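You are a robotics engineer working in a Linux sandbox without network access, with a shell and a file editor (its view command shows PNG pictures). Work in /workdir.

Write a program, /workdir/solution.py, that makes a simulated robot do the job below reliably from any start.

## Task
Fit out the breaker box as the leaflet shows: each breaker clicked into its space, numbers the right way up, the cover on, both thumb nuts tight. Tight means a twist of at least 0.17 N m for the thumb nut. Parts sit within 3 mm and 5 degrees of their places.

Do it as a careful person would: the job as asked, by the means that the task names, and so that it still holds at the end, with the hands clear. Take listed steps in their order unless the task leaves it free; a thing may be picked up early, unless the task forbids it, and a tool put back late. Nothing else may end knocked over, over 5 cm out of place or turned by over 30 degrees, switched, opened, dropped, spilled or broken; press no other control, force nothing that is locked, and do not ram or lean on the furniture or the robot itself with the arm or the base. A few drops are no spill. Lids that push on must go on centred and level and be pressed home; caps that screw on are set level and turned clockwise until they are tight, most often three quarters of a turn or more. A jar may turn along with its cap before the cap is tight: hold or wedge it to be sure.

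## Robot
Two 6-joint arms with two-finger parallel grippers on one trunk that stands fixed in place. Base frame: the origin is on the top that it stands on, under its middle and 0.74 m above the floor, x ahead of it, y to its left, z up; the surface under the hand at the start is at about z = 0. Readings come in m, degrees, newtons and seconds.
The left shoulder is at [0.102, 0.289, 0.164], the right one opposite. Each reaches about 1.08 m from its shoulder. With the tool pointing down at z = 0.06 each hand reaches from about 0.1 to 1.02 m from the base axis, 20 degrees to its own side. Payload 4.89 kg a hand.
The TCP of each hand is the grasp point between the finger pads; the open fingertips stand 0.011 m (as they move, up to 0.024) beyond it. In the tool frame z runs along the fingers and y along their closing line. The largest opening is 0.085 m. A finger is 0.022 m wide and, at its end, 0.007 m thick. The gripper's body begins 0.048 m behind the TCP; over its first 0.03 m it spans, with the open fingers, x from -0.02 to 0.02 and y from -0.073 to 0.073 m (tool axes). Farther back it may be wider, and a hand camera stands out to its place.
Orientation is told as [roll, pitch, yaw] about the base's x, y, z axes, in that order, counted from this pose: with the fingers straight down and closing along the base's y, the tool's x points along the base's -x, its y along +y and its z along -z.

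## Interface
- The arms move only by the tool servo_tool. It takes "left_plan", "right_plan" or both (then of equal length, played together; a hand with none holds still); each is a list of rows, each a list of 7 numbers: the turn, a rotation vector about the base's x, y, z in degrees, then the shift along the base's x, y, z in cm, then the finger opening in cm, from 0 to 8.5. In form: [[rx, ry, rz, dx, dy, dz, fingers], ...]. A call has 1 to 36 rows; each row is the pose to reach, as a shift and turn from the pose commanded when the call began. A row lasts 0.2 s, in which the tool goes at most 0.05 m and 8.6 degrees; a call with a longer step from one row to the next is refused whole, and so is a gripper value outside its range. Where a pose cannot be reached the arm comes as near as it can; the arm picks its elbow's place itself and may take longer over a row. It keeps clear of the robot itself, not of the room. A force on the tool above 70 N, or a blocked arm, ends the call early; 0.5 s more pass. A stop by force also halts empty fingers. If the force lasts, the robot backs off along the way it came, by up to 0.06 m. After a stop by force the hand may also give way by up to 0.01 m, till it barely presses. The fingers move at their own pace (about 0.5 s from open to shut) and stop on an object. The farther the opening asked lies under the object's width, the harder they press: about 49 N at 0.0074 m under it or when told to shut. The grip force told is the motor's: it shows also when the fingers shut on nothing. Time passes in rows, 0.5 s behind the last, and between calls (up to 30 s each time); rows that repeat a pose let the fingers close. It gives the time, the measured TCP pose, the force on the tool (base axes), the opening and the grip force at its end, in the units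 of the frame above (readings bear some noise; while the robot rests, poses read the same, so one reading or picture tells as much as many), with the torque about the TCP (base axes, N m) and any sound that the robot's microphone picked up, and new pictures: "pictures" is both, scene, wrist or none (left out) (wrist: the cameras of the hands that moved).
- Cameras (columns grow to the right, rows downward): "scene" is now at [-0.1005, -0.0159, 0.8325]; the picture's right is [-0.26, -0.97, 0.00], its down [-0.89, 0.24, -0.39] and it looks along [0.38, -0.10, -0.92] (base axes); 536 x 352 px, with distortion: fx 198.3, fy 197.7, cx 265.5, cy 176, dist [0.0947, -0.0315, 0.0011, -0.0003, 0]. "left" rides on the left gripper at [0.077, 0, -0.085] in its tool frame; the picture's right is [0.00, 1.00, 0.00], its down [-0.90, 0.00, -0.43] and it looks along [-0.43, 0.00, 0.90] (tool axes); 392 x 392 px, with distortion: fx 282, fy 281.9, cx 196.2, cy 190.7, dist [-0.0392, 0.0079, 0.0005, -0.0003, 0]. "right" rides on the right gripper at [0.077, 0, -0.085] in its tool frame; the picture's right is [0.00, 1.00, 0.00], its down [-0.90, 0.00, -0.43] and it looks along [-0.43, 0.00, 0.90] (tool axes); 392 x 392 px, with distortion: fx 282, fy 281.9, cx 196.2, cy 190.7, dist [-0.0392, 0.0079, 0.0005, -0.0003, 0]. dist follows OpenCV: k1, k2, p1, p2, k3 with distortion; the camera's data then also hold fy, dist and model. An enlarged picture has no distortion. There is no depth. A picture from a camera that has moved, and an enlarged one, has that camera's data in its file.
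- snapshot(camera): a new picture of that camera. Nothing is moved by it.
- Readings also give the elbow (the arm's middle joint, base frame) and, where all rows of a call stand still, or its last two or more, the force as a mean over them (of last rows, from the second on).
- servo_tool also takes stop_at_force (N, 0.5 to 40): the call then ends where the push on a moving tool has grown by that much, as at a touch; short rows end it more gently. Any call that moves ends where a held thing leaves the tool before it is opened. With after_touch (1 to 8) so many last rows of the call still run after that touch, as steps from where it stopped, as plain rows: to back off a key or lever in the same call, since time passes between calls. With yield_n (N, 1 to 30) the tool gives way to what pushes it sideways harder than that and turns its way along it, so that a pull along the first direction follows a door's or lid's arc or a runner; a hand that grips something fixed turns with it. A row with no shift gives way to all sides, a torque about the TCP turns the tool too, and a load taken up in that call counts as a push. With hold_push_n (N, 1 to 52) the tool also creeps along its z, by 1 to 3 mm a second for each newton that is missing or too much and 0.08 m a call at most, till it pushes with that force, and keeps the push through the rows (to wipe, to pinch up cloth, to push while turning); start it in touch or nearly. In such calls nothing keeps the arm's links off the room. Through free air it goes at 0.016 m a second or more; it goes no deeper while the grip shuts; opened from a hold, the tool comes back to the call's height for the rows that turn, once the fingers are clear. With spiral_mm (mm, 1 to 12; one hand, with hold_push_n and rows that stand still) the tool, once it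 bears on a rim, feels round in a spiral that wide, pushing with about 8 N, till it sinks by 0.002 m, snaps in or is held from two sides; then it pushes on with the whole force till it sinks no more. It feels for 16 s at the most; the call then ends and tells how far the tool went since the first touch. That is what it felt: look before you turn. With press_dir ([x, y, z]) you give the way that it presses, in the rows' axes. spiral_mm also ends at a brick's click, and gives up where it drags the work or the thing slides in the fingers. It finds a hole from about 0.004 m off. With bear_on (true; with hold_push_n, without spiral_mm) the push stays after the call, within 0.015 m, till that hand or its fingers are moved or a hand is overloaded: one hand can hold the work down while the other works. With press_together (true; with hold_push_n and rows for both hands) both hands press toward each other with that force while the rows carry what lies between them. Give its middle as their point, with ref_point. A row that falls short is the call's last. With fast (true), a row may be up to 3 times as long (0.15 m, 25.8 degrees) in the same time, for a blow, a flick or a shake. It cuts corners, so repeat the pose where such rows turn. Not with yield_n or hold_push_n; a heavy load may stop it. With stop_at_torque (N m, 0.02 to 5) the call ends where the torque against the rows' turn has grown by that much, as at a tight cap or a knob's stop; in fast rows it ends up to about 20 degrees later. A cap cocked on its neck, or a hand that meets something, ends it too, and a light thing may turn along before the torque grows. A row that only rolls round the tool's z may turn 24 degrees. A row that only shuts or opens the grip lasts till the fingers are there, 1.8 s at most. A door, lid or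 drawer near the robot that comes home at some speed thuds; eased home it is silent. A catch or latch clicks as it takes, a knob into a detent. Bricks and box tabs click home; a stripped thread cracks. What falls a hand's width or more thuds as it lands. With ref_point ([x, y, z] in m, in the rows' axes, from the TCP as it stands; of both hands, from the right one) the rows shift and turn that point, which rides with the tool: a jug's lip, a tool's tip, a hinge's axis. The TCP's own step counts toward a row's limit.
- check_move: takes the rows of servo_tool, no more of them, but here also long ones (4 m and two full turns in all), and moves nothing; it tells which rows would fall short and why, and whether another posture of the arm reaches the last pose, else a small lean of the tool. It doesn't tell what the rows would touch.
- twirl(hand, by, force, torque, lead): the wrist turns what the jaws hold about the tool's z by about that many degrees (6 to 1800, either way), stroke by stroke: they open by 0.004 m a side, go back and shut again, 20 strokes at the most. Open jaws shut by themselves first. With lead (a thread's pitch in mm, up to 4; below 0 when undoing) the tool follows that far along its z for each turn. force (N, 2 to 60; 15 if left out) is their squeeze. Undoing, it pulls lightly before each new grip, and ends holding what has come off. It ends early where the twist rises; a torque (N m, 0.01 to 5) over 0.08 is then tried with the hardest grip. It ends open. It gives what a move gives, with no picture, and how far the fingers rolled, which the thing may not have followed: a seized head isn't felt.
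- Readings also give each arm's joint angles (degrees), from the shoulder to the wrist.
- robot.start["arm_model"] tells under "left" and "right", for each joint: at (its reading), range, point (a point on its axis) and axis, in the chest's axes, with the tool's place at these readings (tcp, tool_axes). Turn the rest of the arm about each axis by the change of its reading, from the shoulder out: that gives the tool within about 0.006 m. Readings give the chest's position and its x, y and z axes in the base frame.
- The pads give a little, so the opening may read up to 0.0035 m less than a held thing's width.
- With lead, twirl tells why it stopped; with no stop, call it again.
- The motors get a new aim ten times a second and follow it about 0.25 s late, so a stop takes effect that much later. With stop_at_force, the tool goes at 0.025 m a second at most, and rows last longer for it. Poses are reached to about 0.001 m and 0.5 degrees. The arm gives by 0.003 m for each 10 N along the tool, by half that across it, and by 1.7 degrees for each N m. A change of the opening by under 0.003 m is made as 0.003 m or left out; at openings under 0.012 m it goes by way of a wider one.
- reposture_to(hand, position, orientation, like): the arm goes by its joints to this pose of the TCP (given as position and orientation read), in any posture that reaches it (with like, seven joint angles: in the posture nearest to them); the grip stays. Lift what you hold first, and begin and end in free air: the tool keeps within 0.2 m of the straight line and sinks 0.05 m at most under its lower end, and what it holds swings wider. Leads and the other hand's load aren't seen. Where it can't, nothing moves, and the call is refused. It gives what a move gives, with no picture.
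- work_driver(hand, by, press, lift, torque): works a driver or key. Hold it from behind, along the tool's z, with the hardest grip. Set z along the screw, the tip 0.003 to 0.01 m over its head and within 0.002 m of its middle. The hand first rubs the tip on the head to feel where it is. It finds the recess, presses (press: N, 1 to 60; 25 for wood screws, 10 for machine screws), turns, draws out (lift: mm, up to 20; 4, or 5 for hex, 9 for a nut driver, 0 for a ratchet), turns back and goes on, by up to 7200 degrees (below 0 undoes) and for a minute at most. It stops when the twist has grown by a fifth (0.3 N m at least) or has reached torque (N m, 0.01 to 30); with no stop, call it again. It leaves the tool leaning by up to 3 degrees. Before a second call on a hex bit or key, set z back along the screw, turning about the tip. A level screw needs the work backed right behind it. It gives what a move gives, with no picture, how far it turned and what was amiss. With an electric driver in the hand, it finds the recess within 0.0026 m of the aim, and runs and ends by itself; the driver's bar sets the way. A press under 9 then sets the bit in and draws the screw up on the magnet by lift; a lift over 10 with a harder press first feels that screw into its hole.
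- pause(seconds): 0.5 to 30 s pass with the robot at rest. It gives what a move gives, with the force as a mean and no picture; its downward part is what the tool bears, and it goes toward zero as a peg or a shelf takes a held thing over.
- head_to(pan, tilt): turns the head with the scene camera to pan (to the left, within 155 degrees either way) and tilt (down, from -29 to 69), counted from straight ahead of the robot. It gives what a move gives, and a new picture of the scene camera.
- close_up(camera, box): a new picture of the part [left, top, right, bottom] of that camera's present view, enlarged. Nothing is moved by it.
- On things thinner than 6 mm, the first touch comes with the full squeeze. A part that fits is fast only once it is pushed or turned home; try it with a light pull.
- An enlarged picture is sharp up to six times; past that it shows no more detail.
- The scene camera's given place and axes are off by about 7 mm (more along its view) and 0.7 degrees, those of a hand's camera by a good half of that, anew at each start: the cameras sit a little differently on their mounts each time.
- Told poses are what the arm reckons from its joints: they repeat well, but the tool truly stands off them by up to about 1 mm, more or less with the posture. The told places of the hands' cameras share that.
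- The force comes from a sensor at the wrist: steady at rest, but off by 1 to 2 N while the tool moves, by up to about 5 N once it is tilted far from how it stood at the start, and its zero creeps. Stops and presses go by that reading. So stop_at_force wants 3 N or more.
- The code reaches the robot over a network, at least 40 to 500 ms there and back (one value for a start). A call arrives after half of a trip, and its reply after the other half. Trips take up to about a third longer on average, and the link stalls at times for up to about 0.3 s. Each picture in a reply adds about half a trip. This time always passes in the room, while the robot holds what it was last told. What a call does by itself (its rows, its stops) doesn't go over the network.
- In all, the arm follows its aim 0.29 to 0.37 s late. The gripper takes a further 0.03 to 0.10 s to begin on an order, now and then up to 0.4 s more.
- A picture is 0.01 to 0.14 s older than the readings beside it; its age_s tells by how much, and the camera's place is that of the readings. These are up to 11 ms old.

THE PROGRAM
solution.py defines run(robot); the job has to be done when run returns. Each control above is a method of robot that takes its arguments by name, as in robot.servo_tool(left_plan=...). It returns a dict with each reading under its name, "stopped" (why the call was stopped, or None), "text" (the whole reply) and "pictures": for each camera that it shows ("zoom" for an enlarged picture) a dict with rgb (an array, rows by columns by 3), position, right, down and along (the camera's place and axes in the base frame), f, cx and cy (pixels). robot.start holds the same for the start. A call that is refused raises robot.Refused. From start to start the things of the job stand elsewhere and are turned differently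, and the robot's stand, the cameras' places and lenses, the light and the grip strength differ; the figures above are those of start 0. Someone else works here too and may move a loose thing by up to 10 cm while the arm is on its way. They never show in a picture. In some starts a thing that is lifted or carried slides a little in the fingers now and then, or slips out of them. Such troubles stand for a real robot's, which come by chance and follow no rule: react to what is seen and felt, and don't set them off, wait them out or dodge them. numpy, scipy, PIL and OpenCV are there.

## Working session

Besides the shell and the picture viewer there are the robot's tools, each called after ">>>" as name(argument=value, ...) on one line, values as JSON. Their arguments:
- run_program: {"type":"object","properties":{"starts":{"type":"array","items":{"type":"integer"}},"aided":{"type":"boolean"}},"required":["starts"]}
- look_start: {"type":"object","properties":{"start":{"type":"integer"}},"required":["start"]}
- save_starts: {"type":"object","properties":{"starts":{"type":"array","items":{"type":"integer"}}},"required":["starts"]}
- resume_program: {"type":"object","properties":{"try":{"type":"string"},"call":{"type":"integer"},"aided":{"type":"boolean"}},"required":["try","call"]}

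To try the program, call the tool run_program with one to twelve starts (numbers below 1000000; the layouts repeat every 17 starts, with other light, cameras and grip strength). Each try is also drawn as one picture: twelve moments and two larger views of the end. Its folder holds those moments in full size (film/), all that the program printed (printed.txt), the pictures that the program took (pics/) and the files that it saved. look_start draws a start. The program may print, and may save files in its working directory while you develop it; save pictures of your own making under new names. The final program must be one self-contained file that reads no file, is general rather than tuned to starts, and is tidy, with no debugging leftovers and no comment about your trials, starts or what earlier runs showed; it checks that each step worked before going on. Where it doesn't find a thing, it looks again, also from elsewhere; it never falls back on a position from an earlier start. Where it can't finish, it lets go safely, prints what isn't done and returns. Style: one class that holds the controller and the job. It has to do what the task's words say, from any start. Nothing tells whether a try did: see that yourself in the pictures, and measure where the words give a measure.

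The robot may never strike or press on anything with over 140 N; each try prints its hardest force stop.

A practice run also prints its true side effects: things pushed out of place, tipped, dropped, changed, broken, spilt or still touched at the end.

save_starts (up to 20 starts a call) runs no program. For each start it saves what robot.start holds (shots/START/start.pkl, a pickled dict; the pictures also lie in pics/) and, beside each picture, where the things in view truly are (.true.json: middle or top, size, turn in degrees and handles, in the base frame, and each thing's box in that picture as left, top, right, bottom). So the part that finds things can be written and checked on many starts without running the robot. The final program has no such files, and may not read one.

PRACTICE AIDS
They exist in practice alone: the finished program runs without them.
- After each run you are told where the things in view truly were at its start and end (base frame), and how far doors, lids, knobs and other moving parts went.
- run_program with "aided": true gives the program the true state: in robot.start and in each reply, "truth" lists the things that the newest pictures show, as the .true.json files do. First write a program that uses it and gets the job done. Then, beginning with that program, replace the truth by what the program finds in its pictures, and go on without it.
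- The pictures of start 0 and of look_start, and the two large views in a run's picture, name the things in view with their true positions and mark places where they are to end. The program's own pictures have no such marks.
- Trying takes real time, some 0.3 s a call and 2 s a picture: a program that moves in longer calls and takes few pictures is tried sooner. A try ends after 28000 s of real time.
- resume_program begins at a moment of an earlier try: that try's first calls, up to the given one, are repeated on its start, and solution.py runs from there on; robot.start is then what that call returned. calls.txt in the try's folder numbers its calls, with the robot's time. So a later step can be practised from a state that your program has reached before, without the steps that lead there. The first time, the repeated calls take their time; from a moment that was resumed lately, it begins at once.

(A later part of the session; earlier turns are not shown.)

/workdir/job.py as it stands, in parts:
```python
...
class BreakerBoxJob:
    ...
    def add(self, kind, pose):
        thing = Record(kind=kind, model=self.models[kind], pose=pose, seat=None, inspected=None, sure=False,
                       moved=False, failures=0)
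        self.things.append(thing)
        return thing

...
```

View /workdir/tmp/end39_0.png

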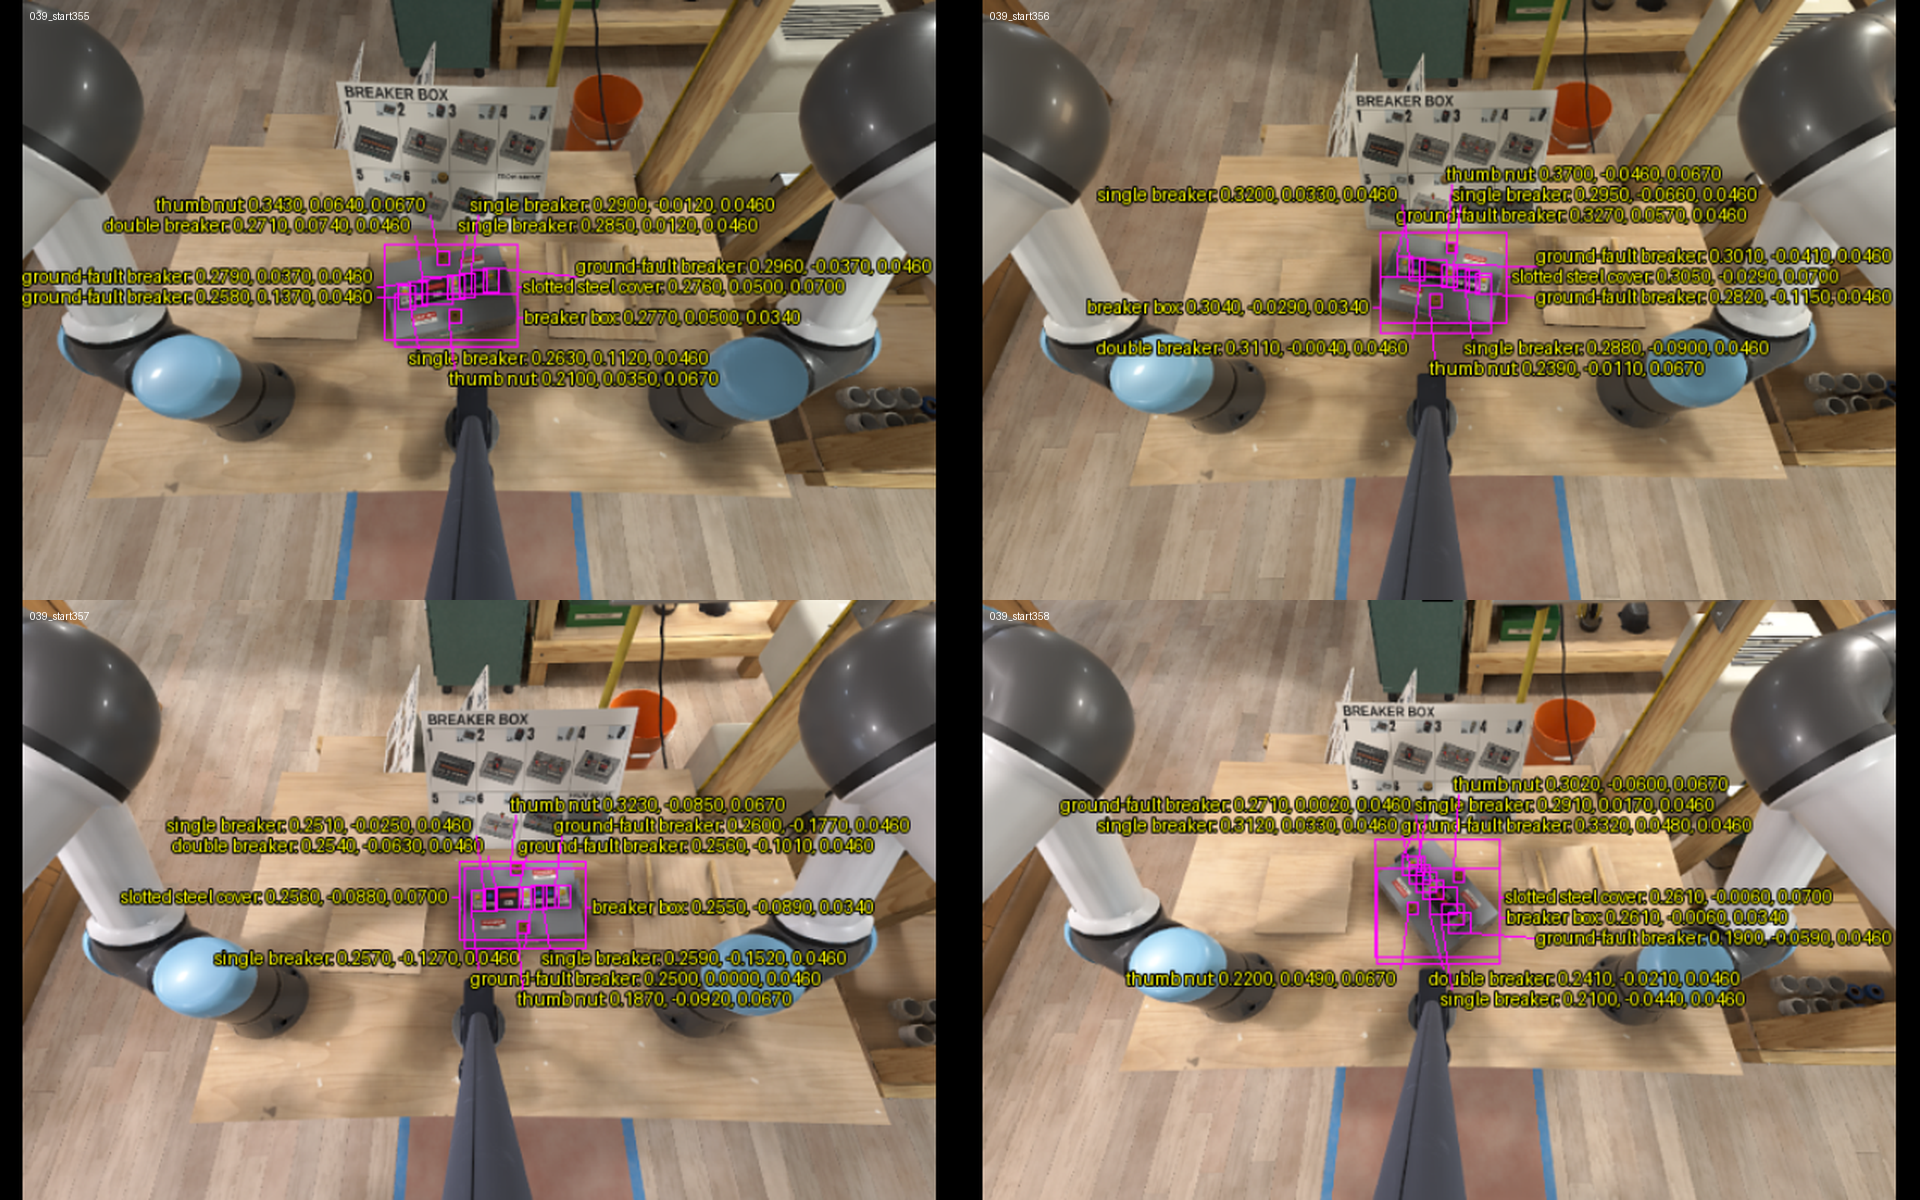

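View /workdir/tmp/end39_1.png

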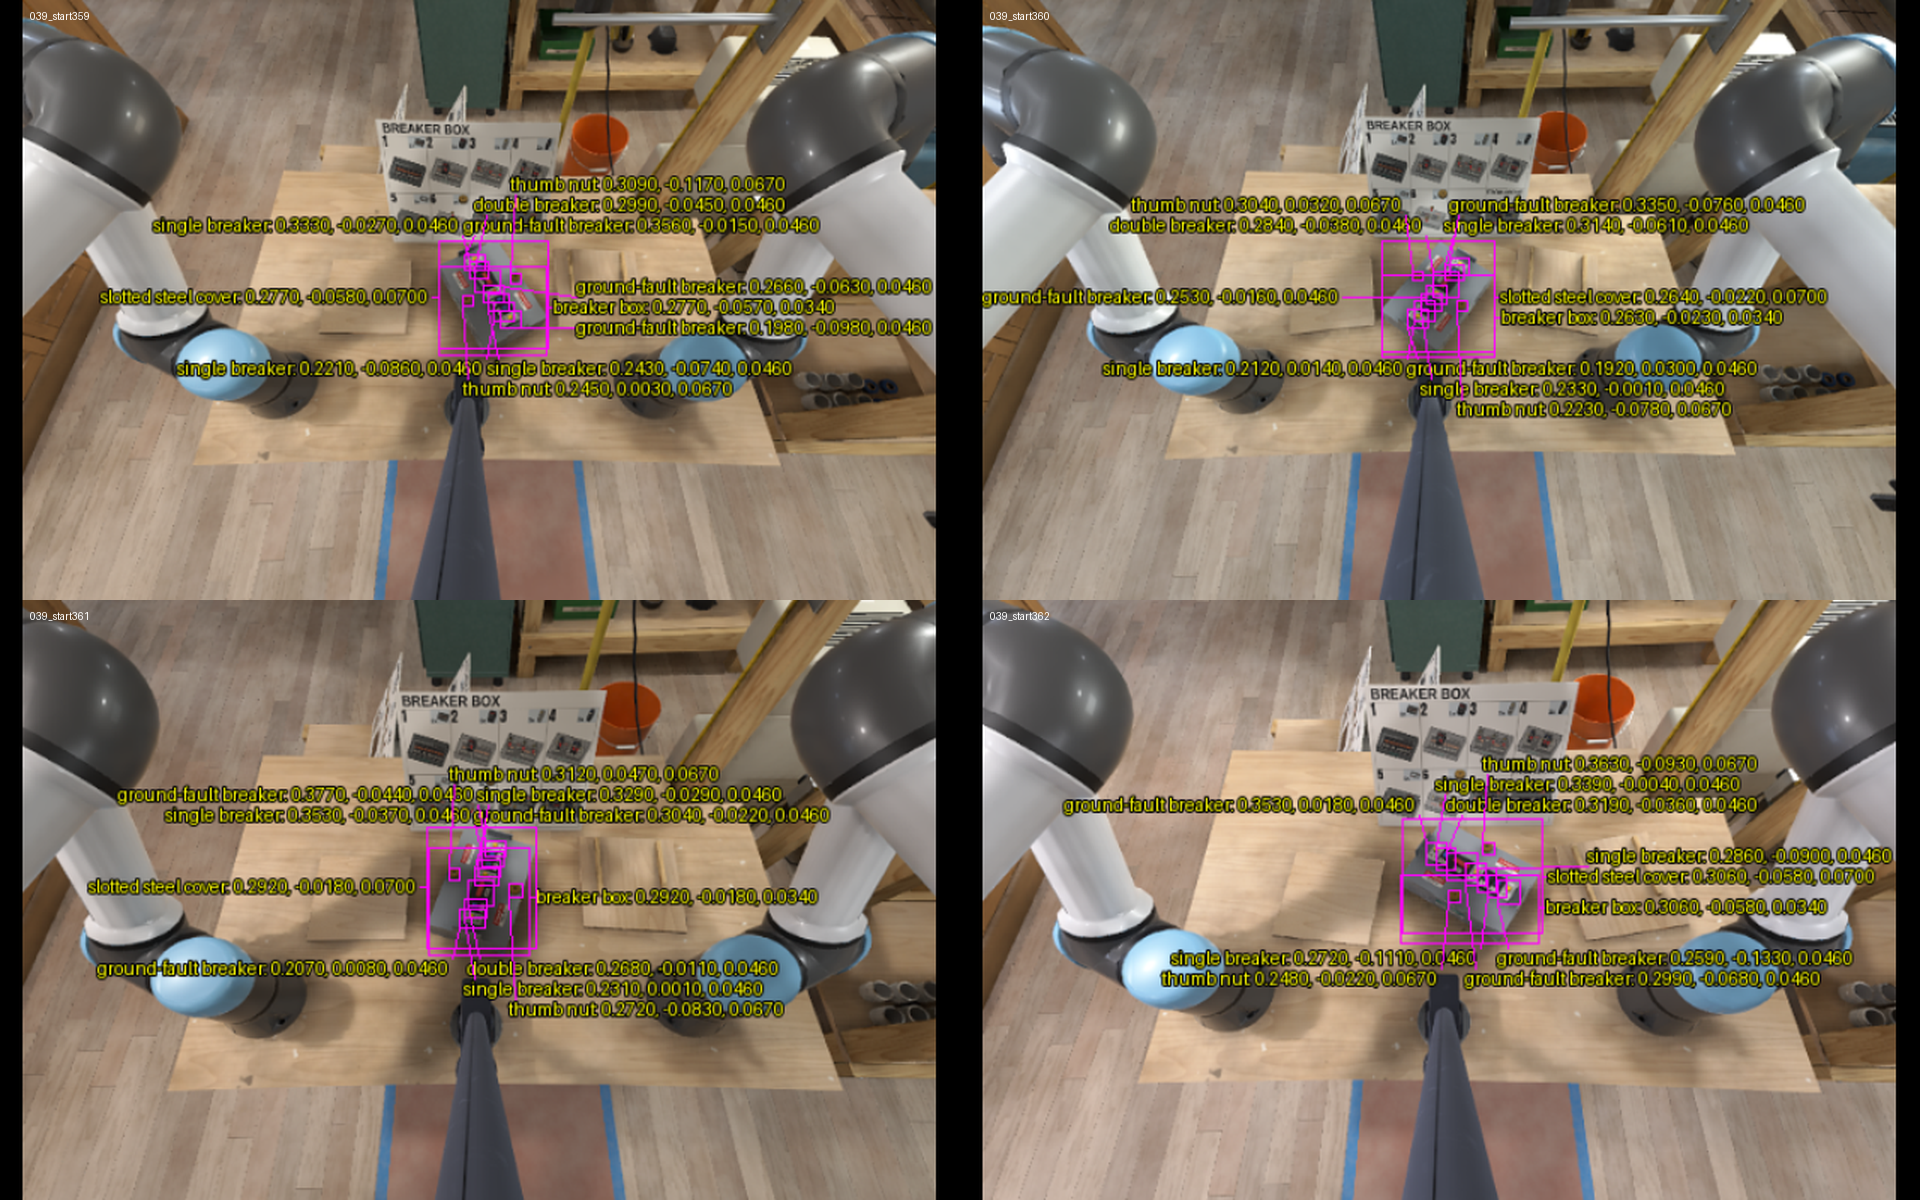

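View /workdir/tmp/end39_2.png

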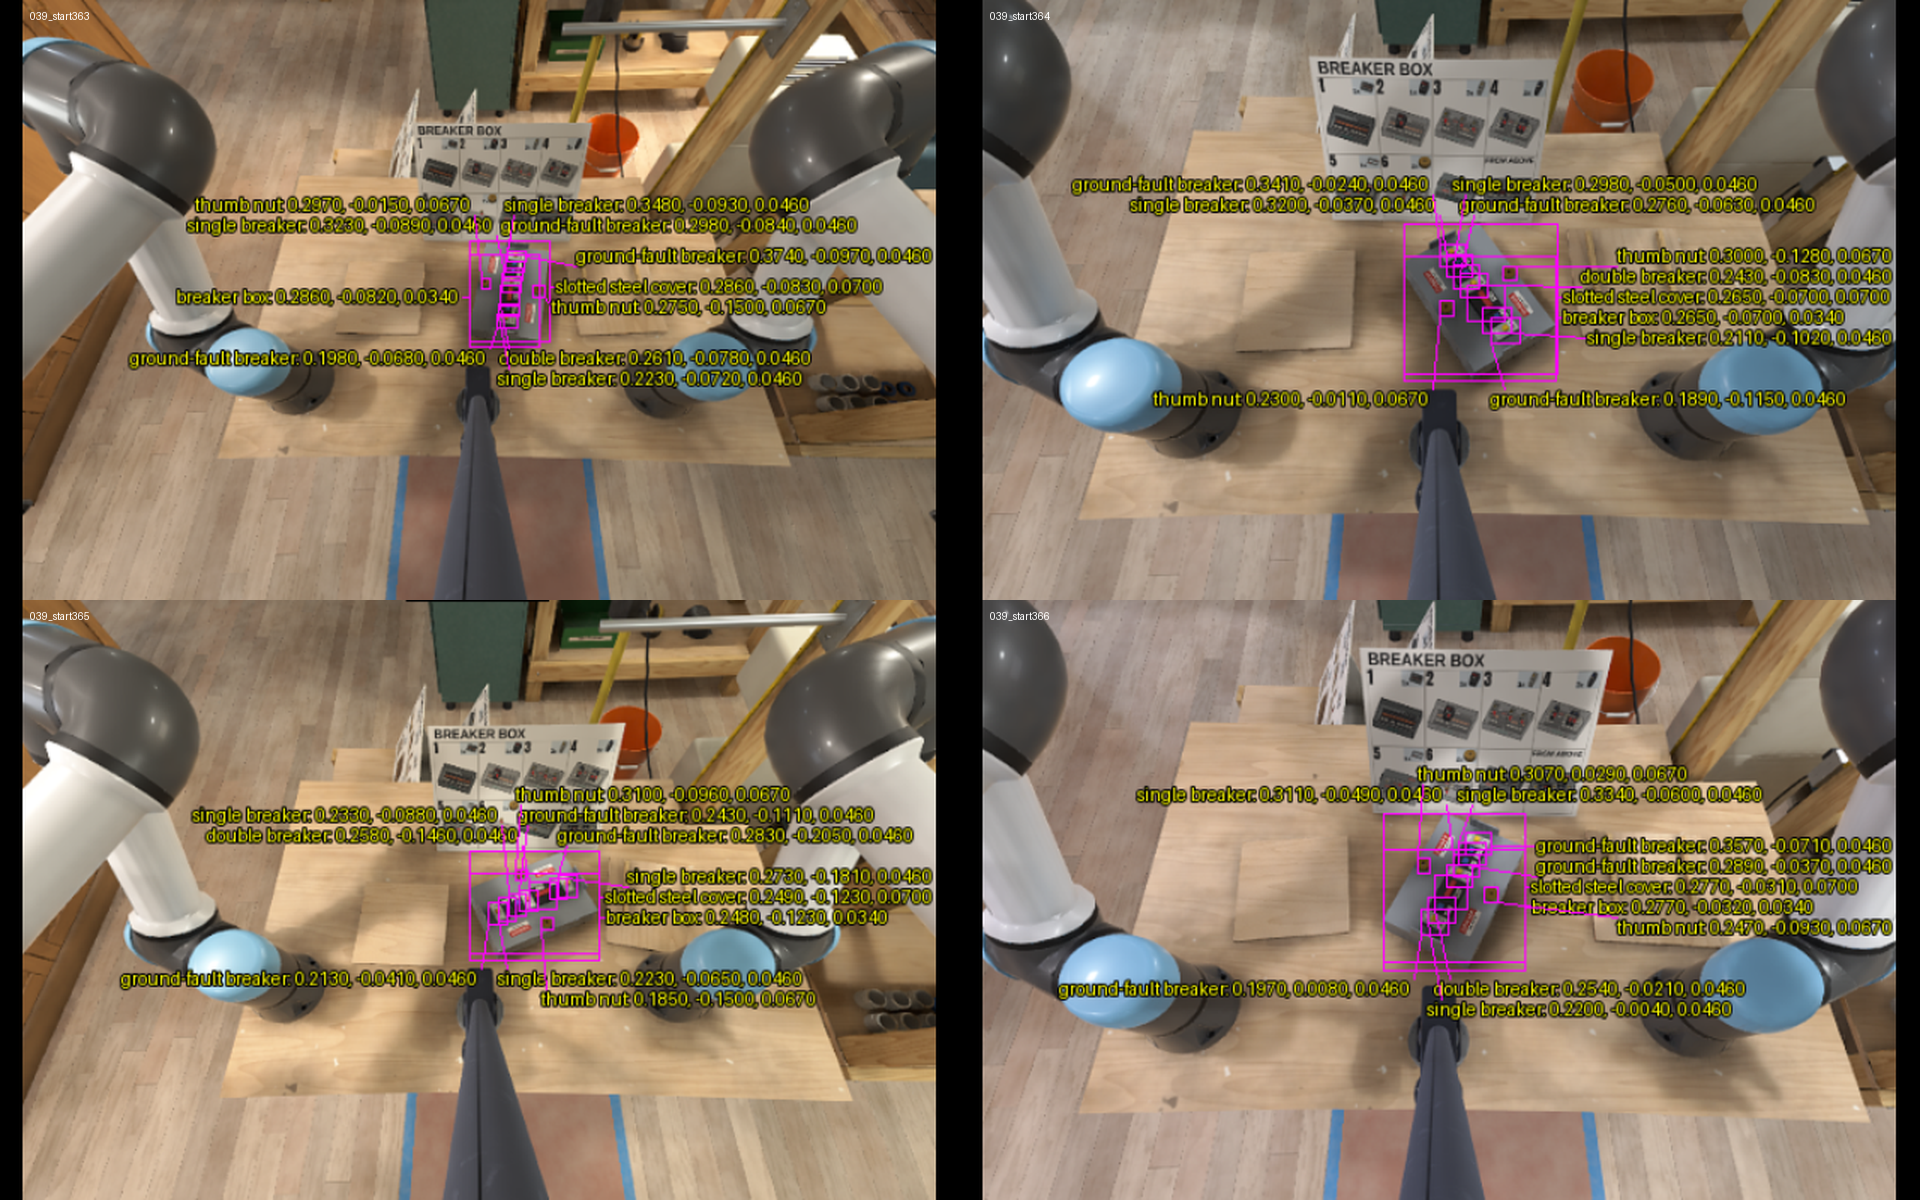

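```bash
cd /workdir && cat > tmp/chk39.py <<'E'
import numpy as np
D={
355:"277 50|c 276 50|d 271 74|g 279 37|g 258 137|g 296 -37|s 290 -12|s 285 12|s 263 112|n 343 64|n 210 35",
356:"304 -29|c 305 -29|d 311 -4|g 327 57|g 301 -41|g 282 -115|s 320 33|s 295 -66|s 288 -90|n 370 -46|n 239 -11",
357:"255 -89|c 256 -88|d 254 -63|g 260 -177|g 256 -101|g 250 0|s 251 -25|s 257 -127|s 259 -152|n 323 -85|n 187 -92",
358:"261 -6|c 261 -6|d 241 -21|g 271 2|g 332 48|g 190 -59|s 291 17|s 312 33|s 210 -44|n 302 -60|n 220 49",
359:"277 -57|c 277 -58|d 299 -45|g 356 -15|g 266 -63|g 198 -98|s 333 -27|s 221 -86|s 243 -74|n 309 -117|n 245 3",
360:"263 -23|c 264 -22|d 284 -38|g 335 -76|g 253 -16|g 192 30|s 314 -61|s 212 14|s 233 -1|n 304 32|n 223 -78",
361:"292 -18|c 292 -18|d 268 -11|g 377 -44|g 304 -22|g 207 8|s 329 -29|s 353 -37|s 231 1|n 312 47|n 272 -83",
362:"306 -58|c 306 -58|d 319 -36|g 353 18|g 259 -133|g 299 -68|s 339 -4|s 286 -90|s 272 -111|n 363 -93|n 248 -22",
363:"286 -82|c 286 -83|d 261 -78|g 298 -84|g 374 -97|g 198 -68|s 348 -93|s 323 -89|s 223 -72|n 297 -15|n 275 -150",
364:"265 -70|c 265 -70|d 243 -83|g 341 -24|g 276 -63|g 189 -115|s 320 -37|s 298 -50|s 211 -102|n 300 -128|n 230 -11",
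365:"248 -123|c 249 -123|d 258 -146|g 243 -111|g 283 -205|g 213 -41|s 233 -88|s 273 -181|s 223 -65|n 310 -96|n 185 -150",
366:"277 -32|c 277 -31|d 254 -21|g 357 -71|g 289 -37|g 197 8|s 311 -49|s 334 -60|s 220 -4|n 307 29|n 247 -93"}
P={'c':[(0,0)],'d':[(-25.4,0)],'g':[(-88.9,0),(12.7,0),(88.9,0)],'s':[(-63.5,0),(38.1,0),(63.5,0)],'n':[(0,68),(0,-68)]}
for s,t in D.items():
    p=t.split('|'); b=np.array(p[0].split(),float)
    parts=[(q.split()[0],np.array(q.split()[1:],float)-b) for q in p[1:]]
    n=parts[-1][1]-parts[-2][1]; best=None
    for a in (np.arctan2(n[1],n[0])+np.pi/2,np.arctan2(n[1],n[0])-np.pi/2):
        R=np.array([[np.cos(a),np.sin(a)],[-np.sin(a),np.cos(a)]]); E=[];used=set()
        for k,v in parts:
            d=np.linalg.norm(np.array(P[k])-R@v,axis=1); E.append(d.min()); used.add((k,d.argmin()))
        if best is None or max(E)<best[0]: best=(max(E),len(used),(np.degrees(a)+180)%360-180)
    print(s,'worst mm %.1f, places filled %d, box turn %.0f'%best)
E
python3 tmp/chk39.py; python3 tmp/chk38.py; grep -c "slipped" runs/038_*/printed.txt runs/039_*/printed.txt | grep -v ":0"
```

```text
355 worst mm 1.0, places filled 10, box turn -78
356 worst mm 1.0, places filled 10, box turn -105
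357 worst mm 1.4, places filled 10, box turn -87
358 worst mm 0.9, places filled 10, box turn 37
359 worst mm 1.0, places filled 10, box turn -152
360 worst mm 1.4, places filled 10, box turn 144
361 worst mm 0.6, places filled 10, box turn -17
362 worst mm 1.2, places filled 10, box turn -122
363 worst mm 1.1, places filled 10, box turn -9
364 worst mm 0.8, places filled 10, box turn 31
365 worst mm 1.0, places filled 10, box turn 113
366 worst mm 1.0, places filled 10, box turn -26
343 places filled 10 worst mm 1.4 worst deg 1.0
344 places filled 10 worst mm 1.0 worst deg 1.0
345 places filled 10 worst mm 1.4 worst deg 0.0
346 places filled 10 worst mm 1.4 worst deg 0.0
347 places filled 10 worst mm 1.2 worst deg 1.0
348 places filled 10 worst mm 1.5 worst deg 1.0
349 places filled 10 worst mm 1.4 worst deg 0.0
350 places filled 10 worst mm 1.1 worst deg 1.0
351 places filled 10 worst mm 1.0 worst deg 0.0
352 places filled 10 worst mm 0.8 worst deg 1.0
353 places filled 10 worst mm 1.1 worst deg 1.0
354 places filled 10 worst mm 1.2 worst deg 0.0
runs/038_start345/printed.txt:3
runs/038_start351/printed.txt:1
runs/038_start354/printed.txt:1
runs/039_start355/printed.txt:3
runs/039_start357/printed.txt:3
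runs/039_start360/printed.txt:3
runs/039_start363/printed.txt:4
runs/039_start364/printed.txt:4
```

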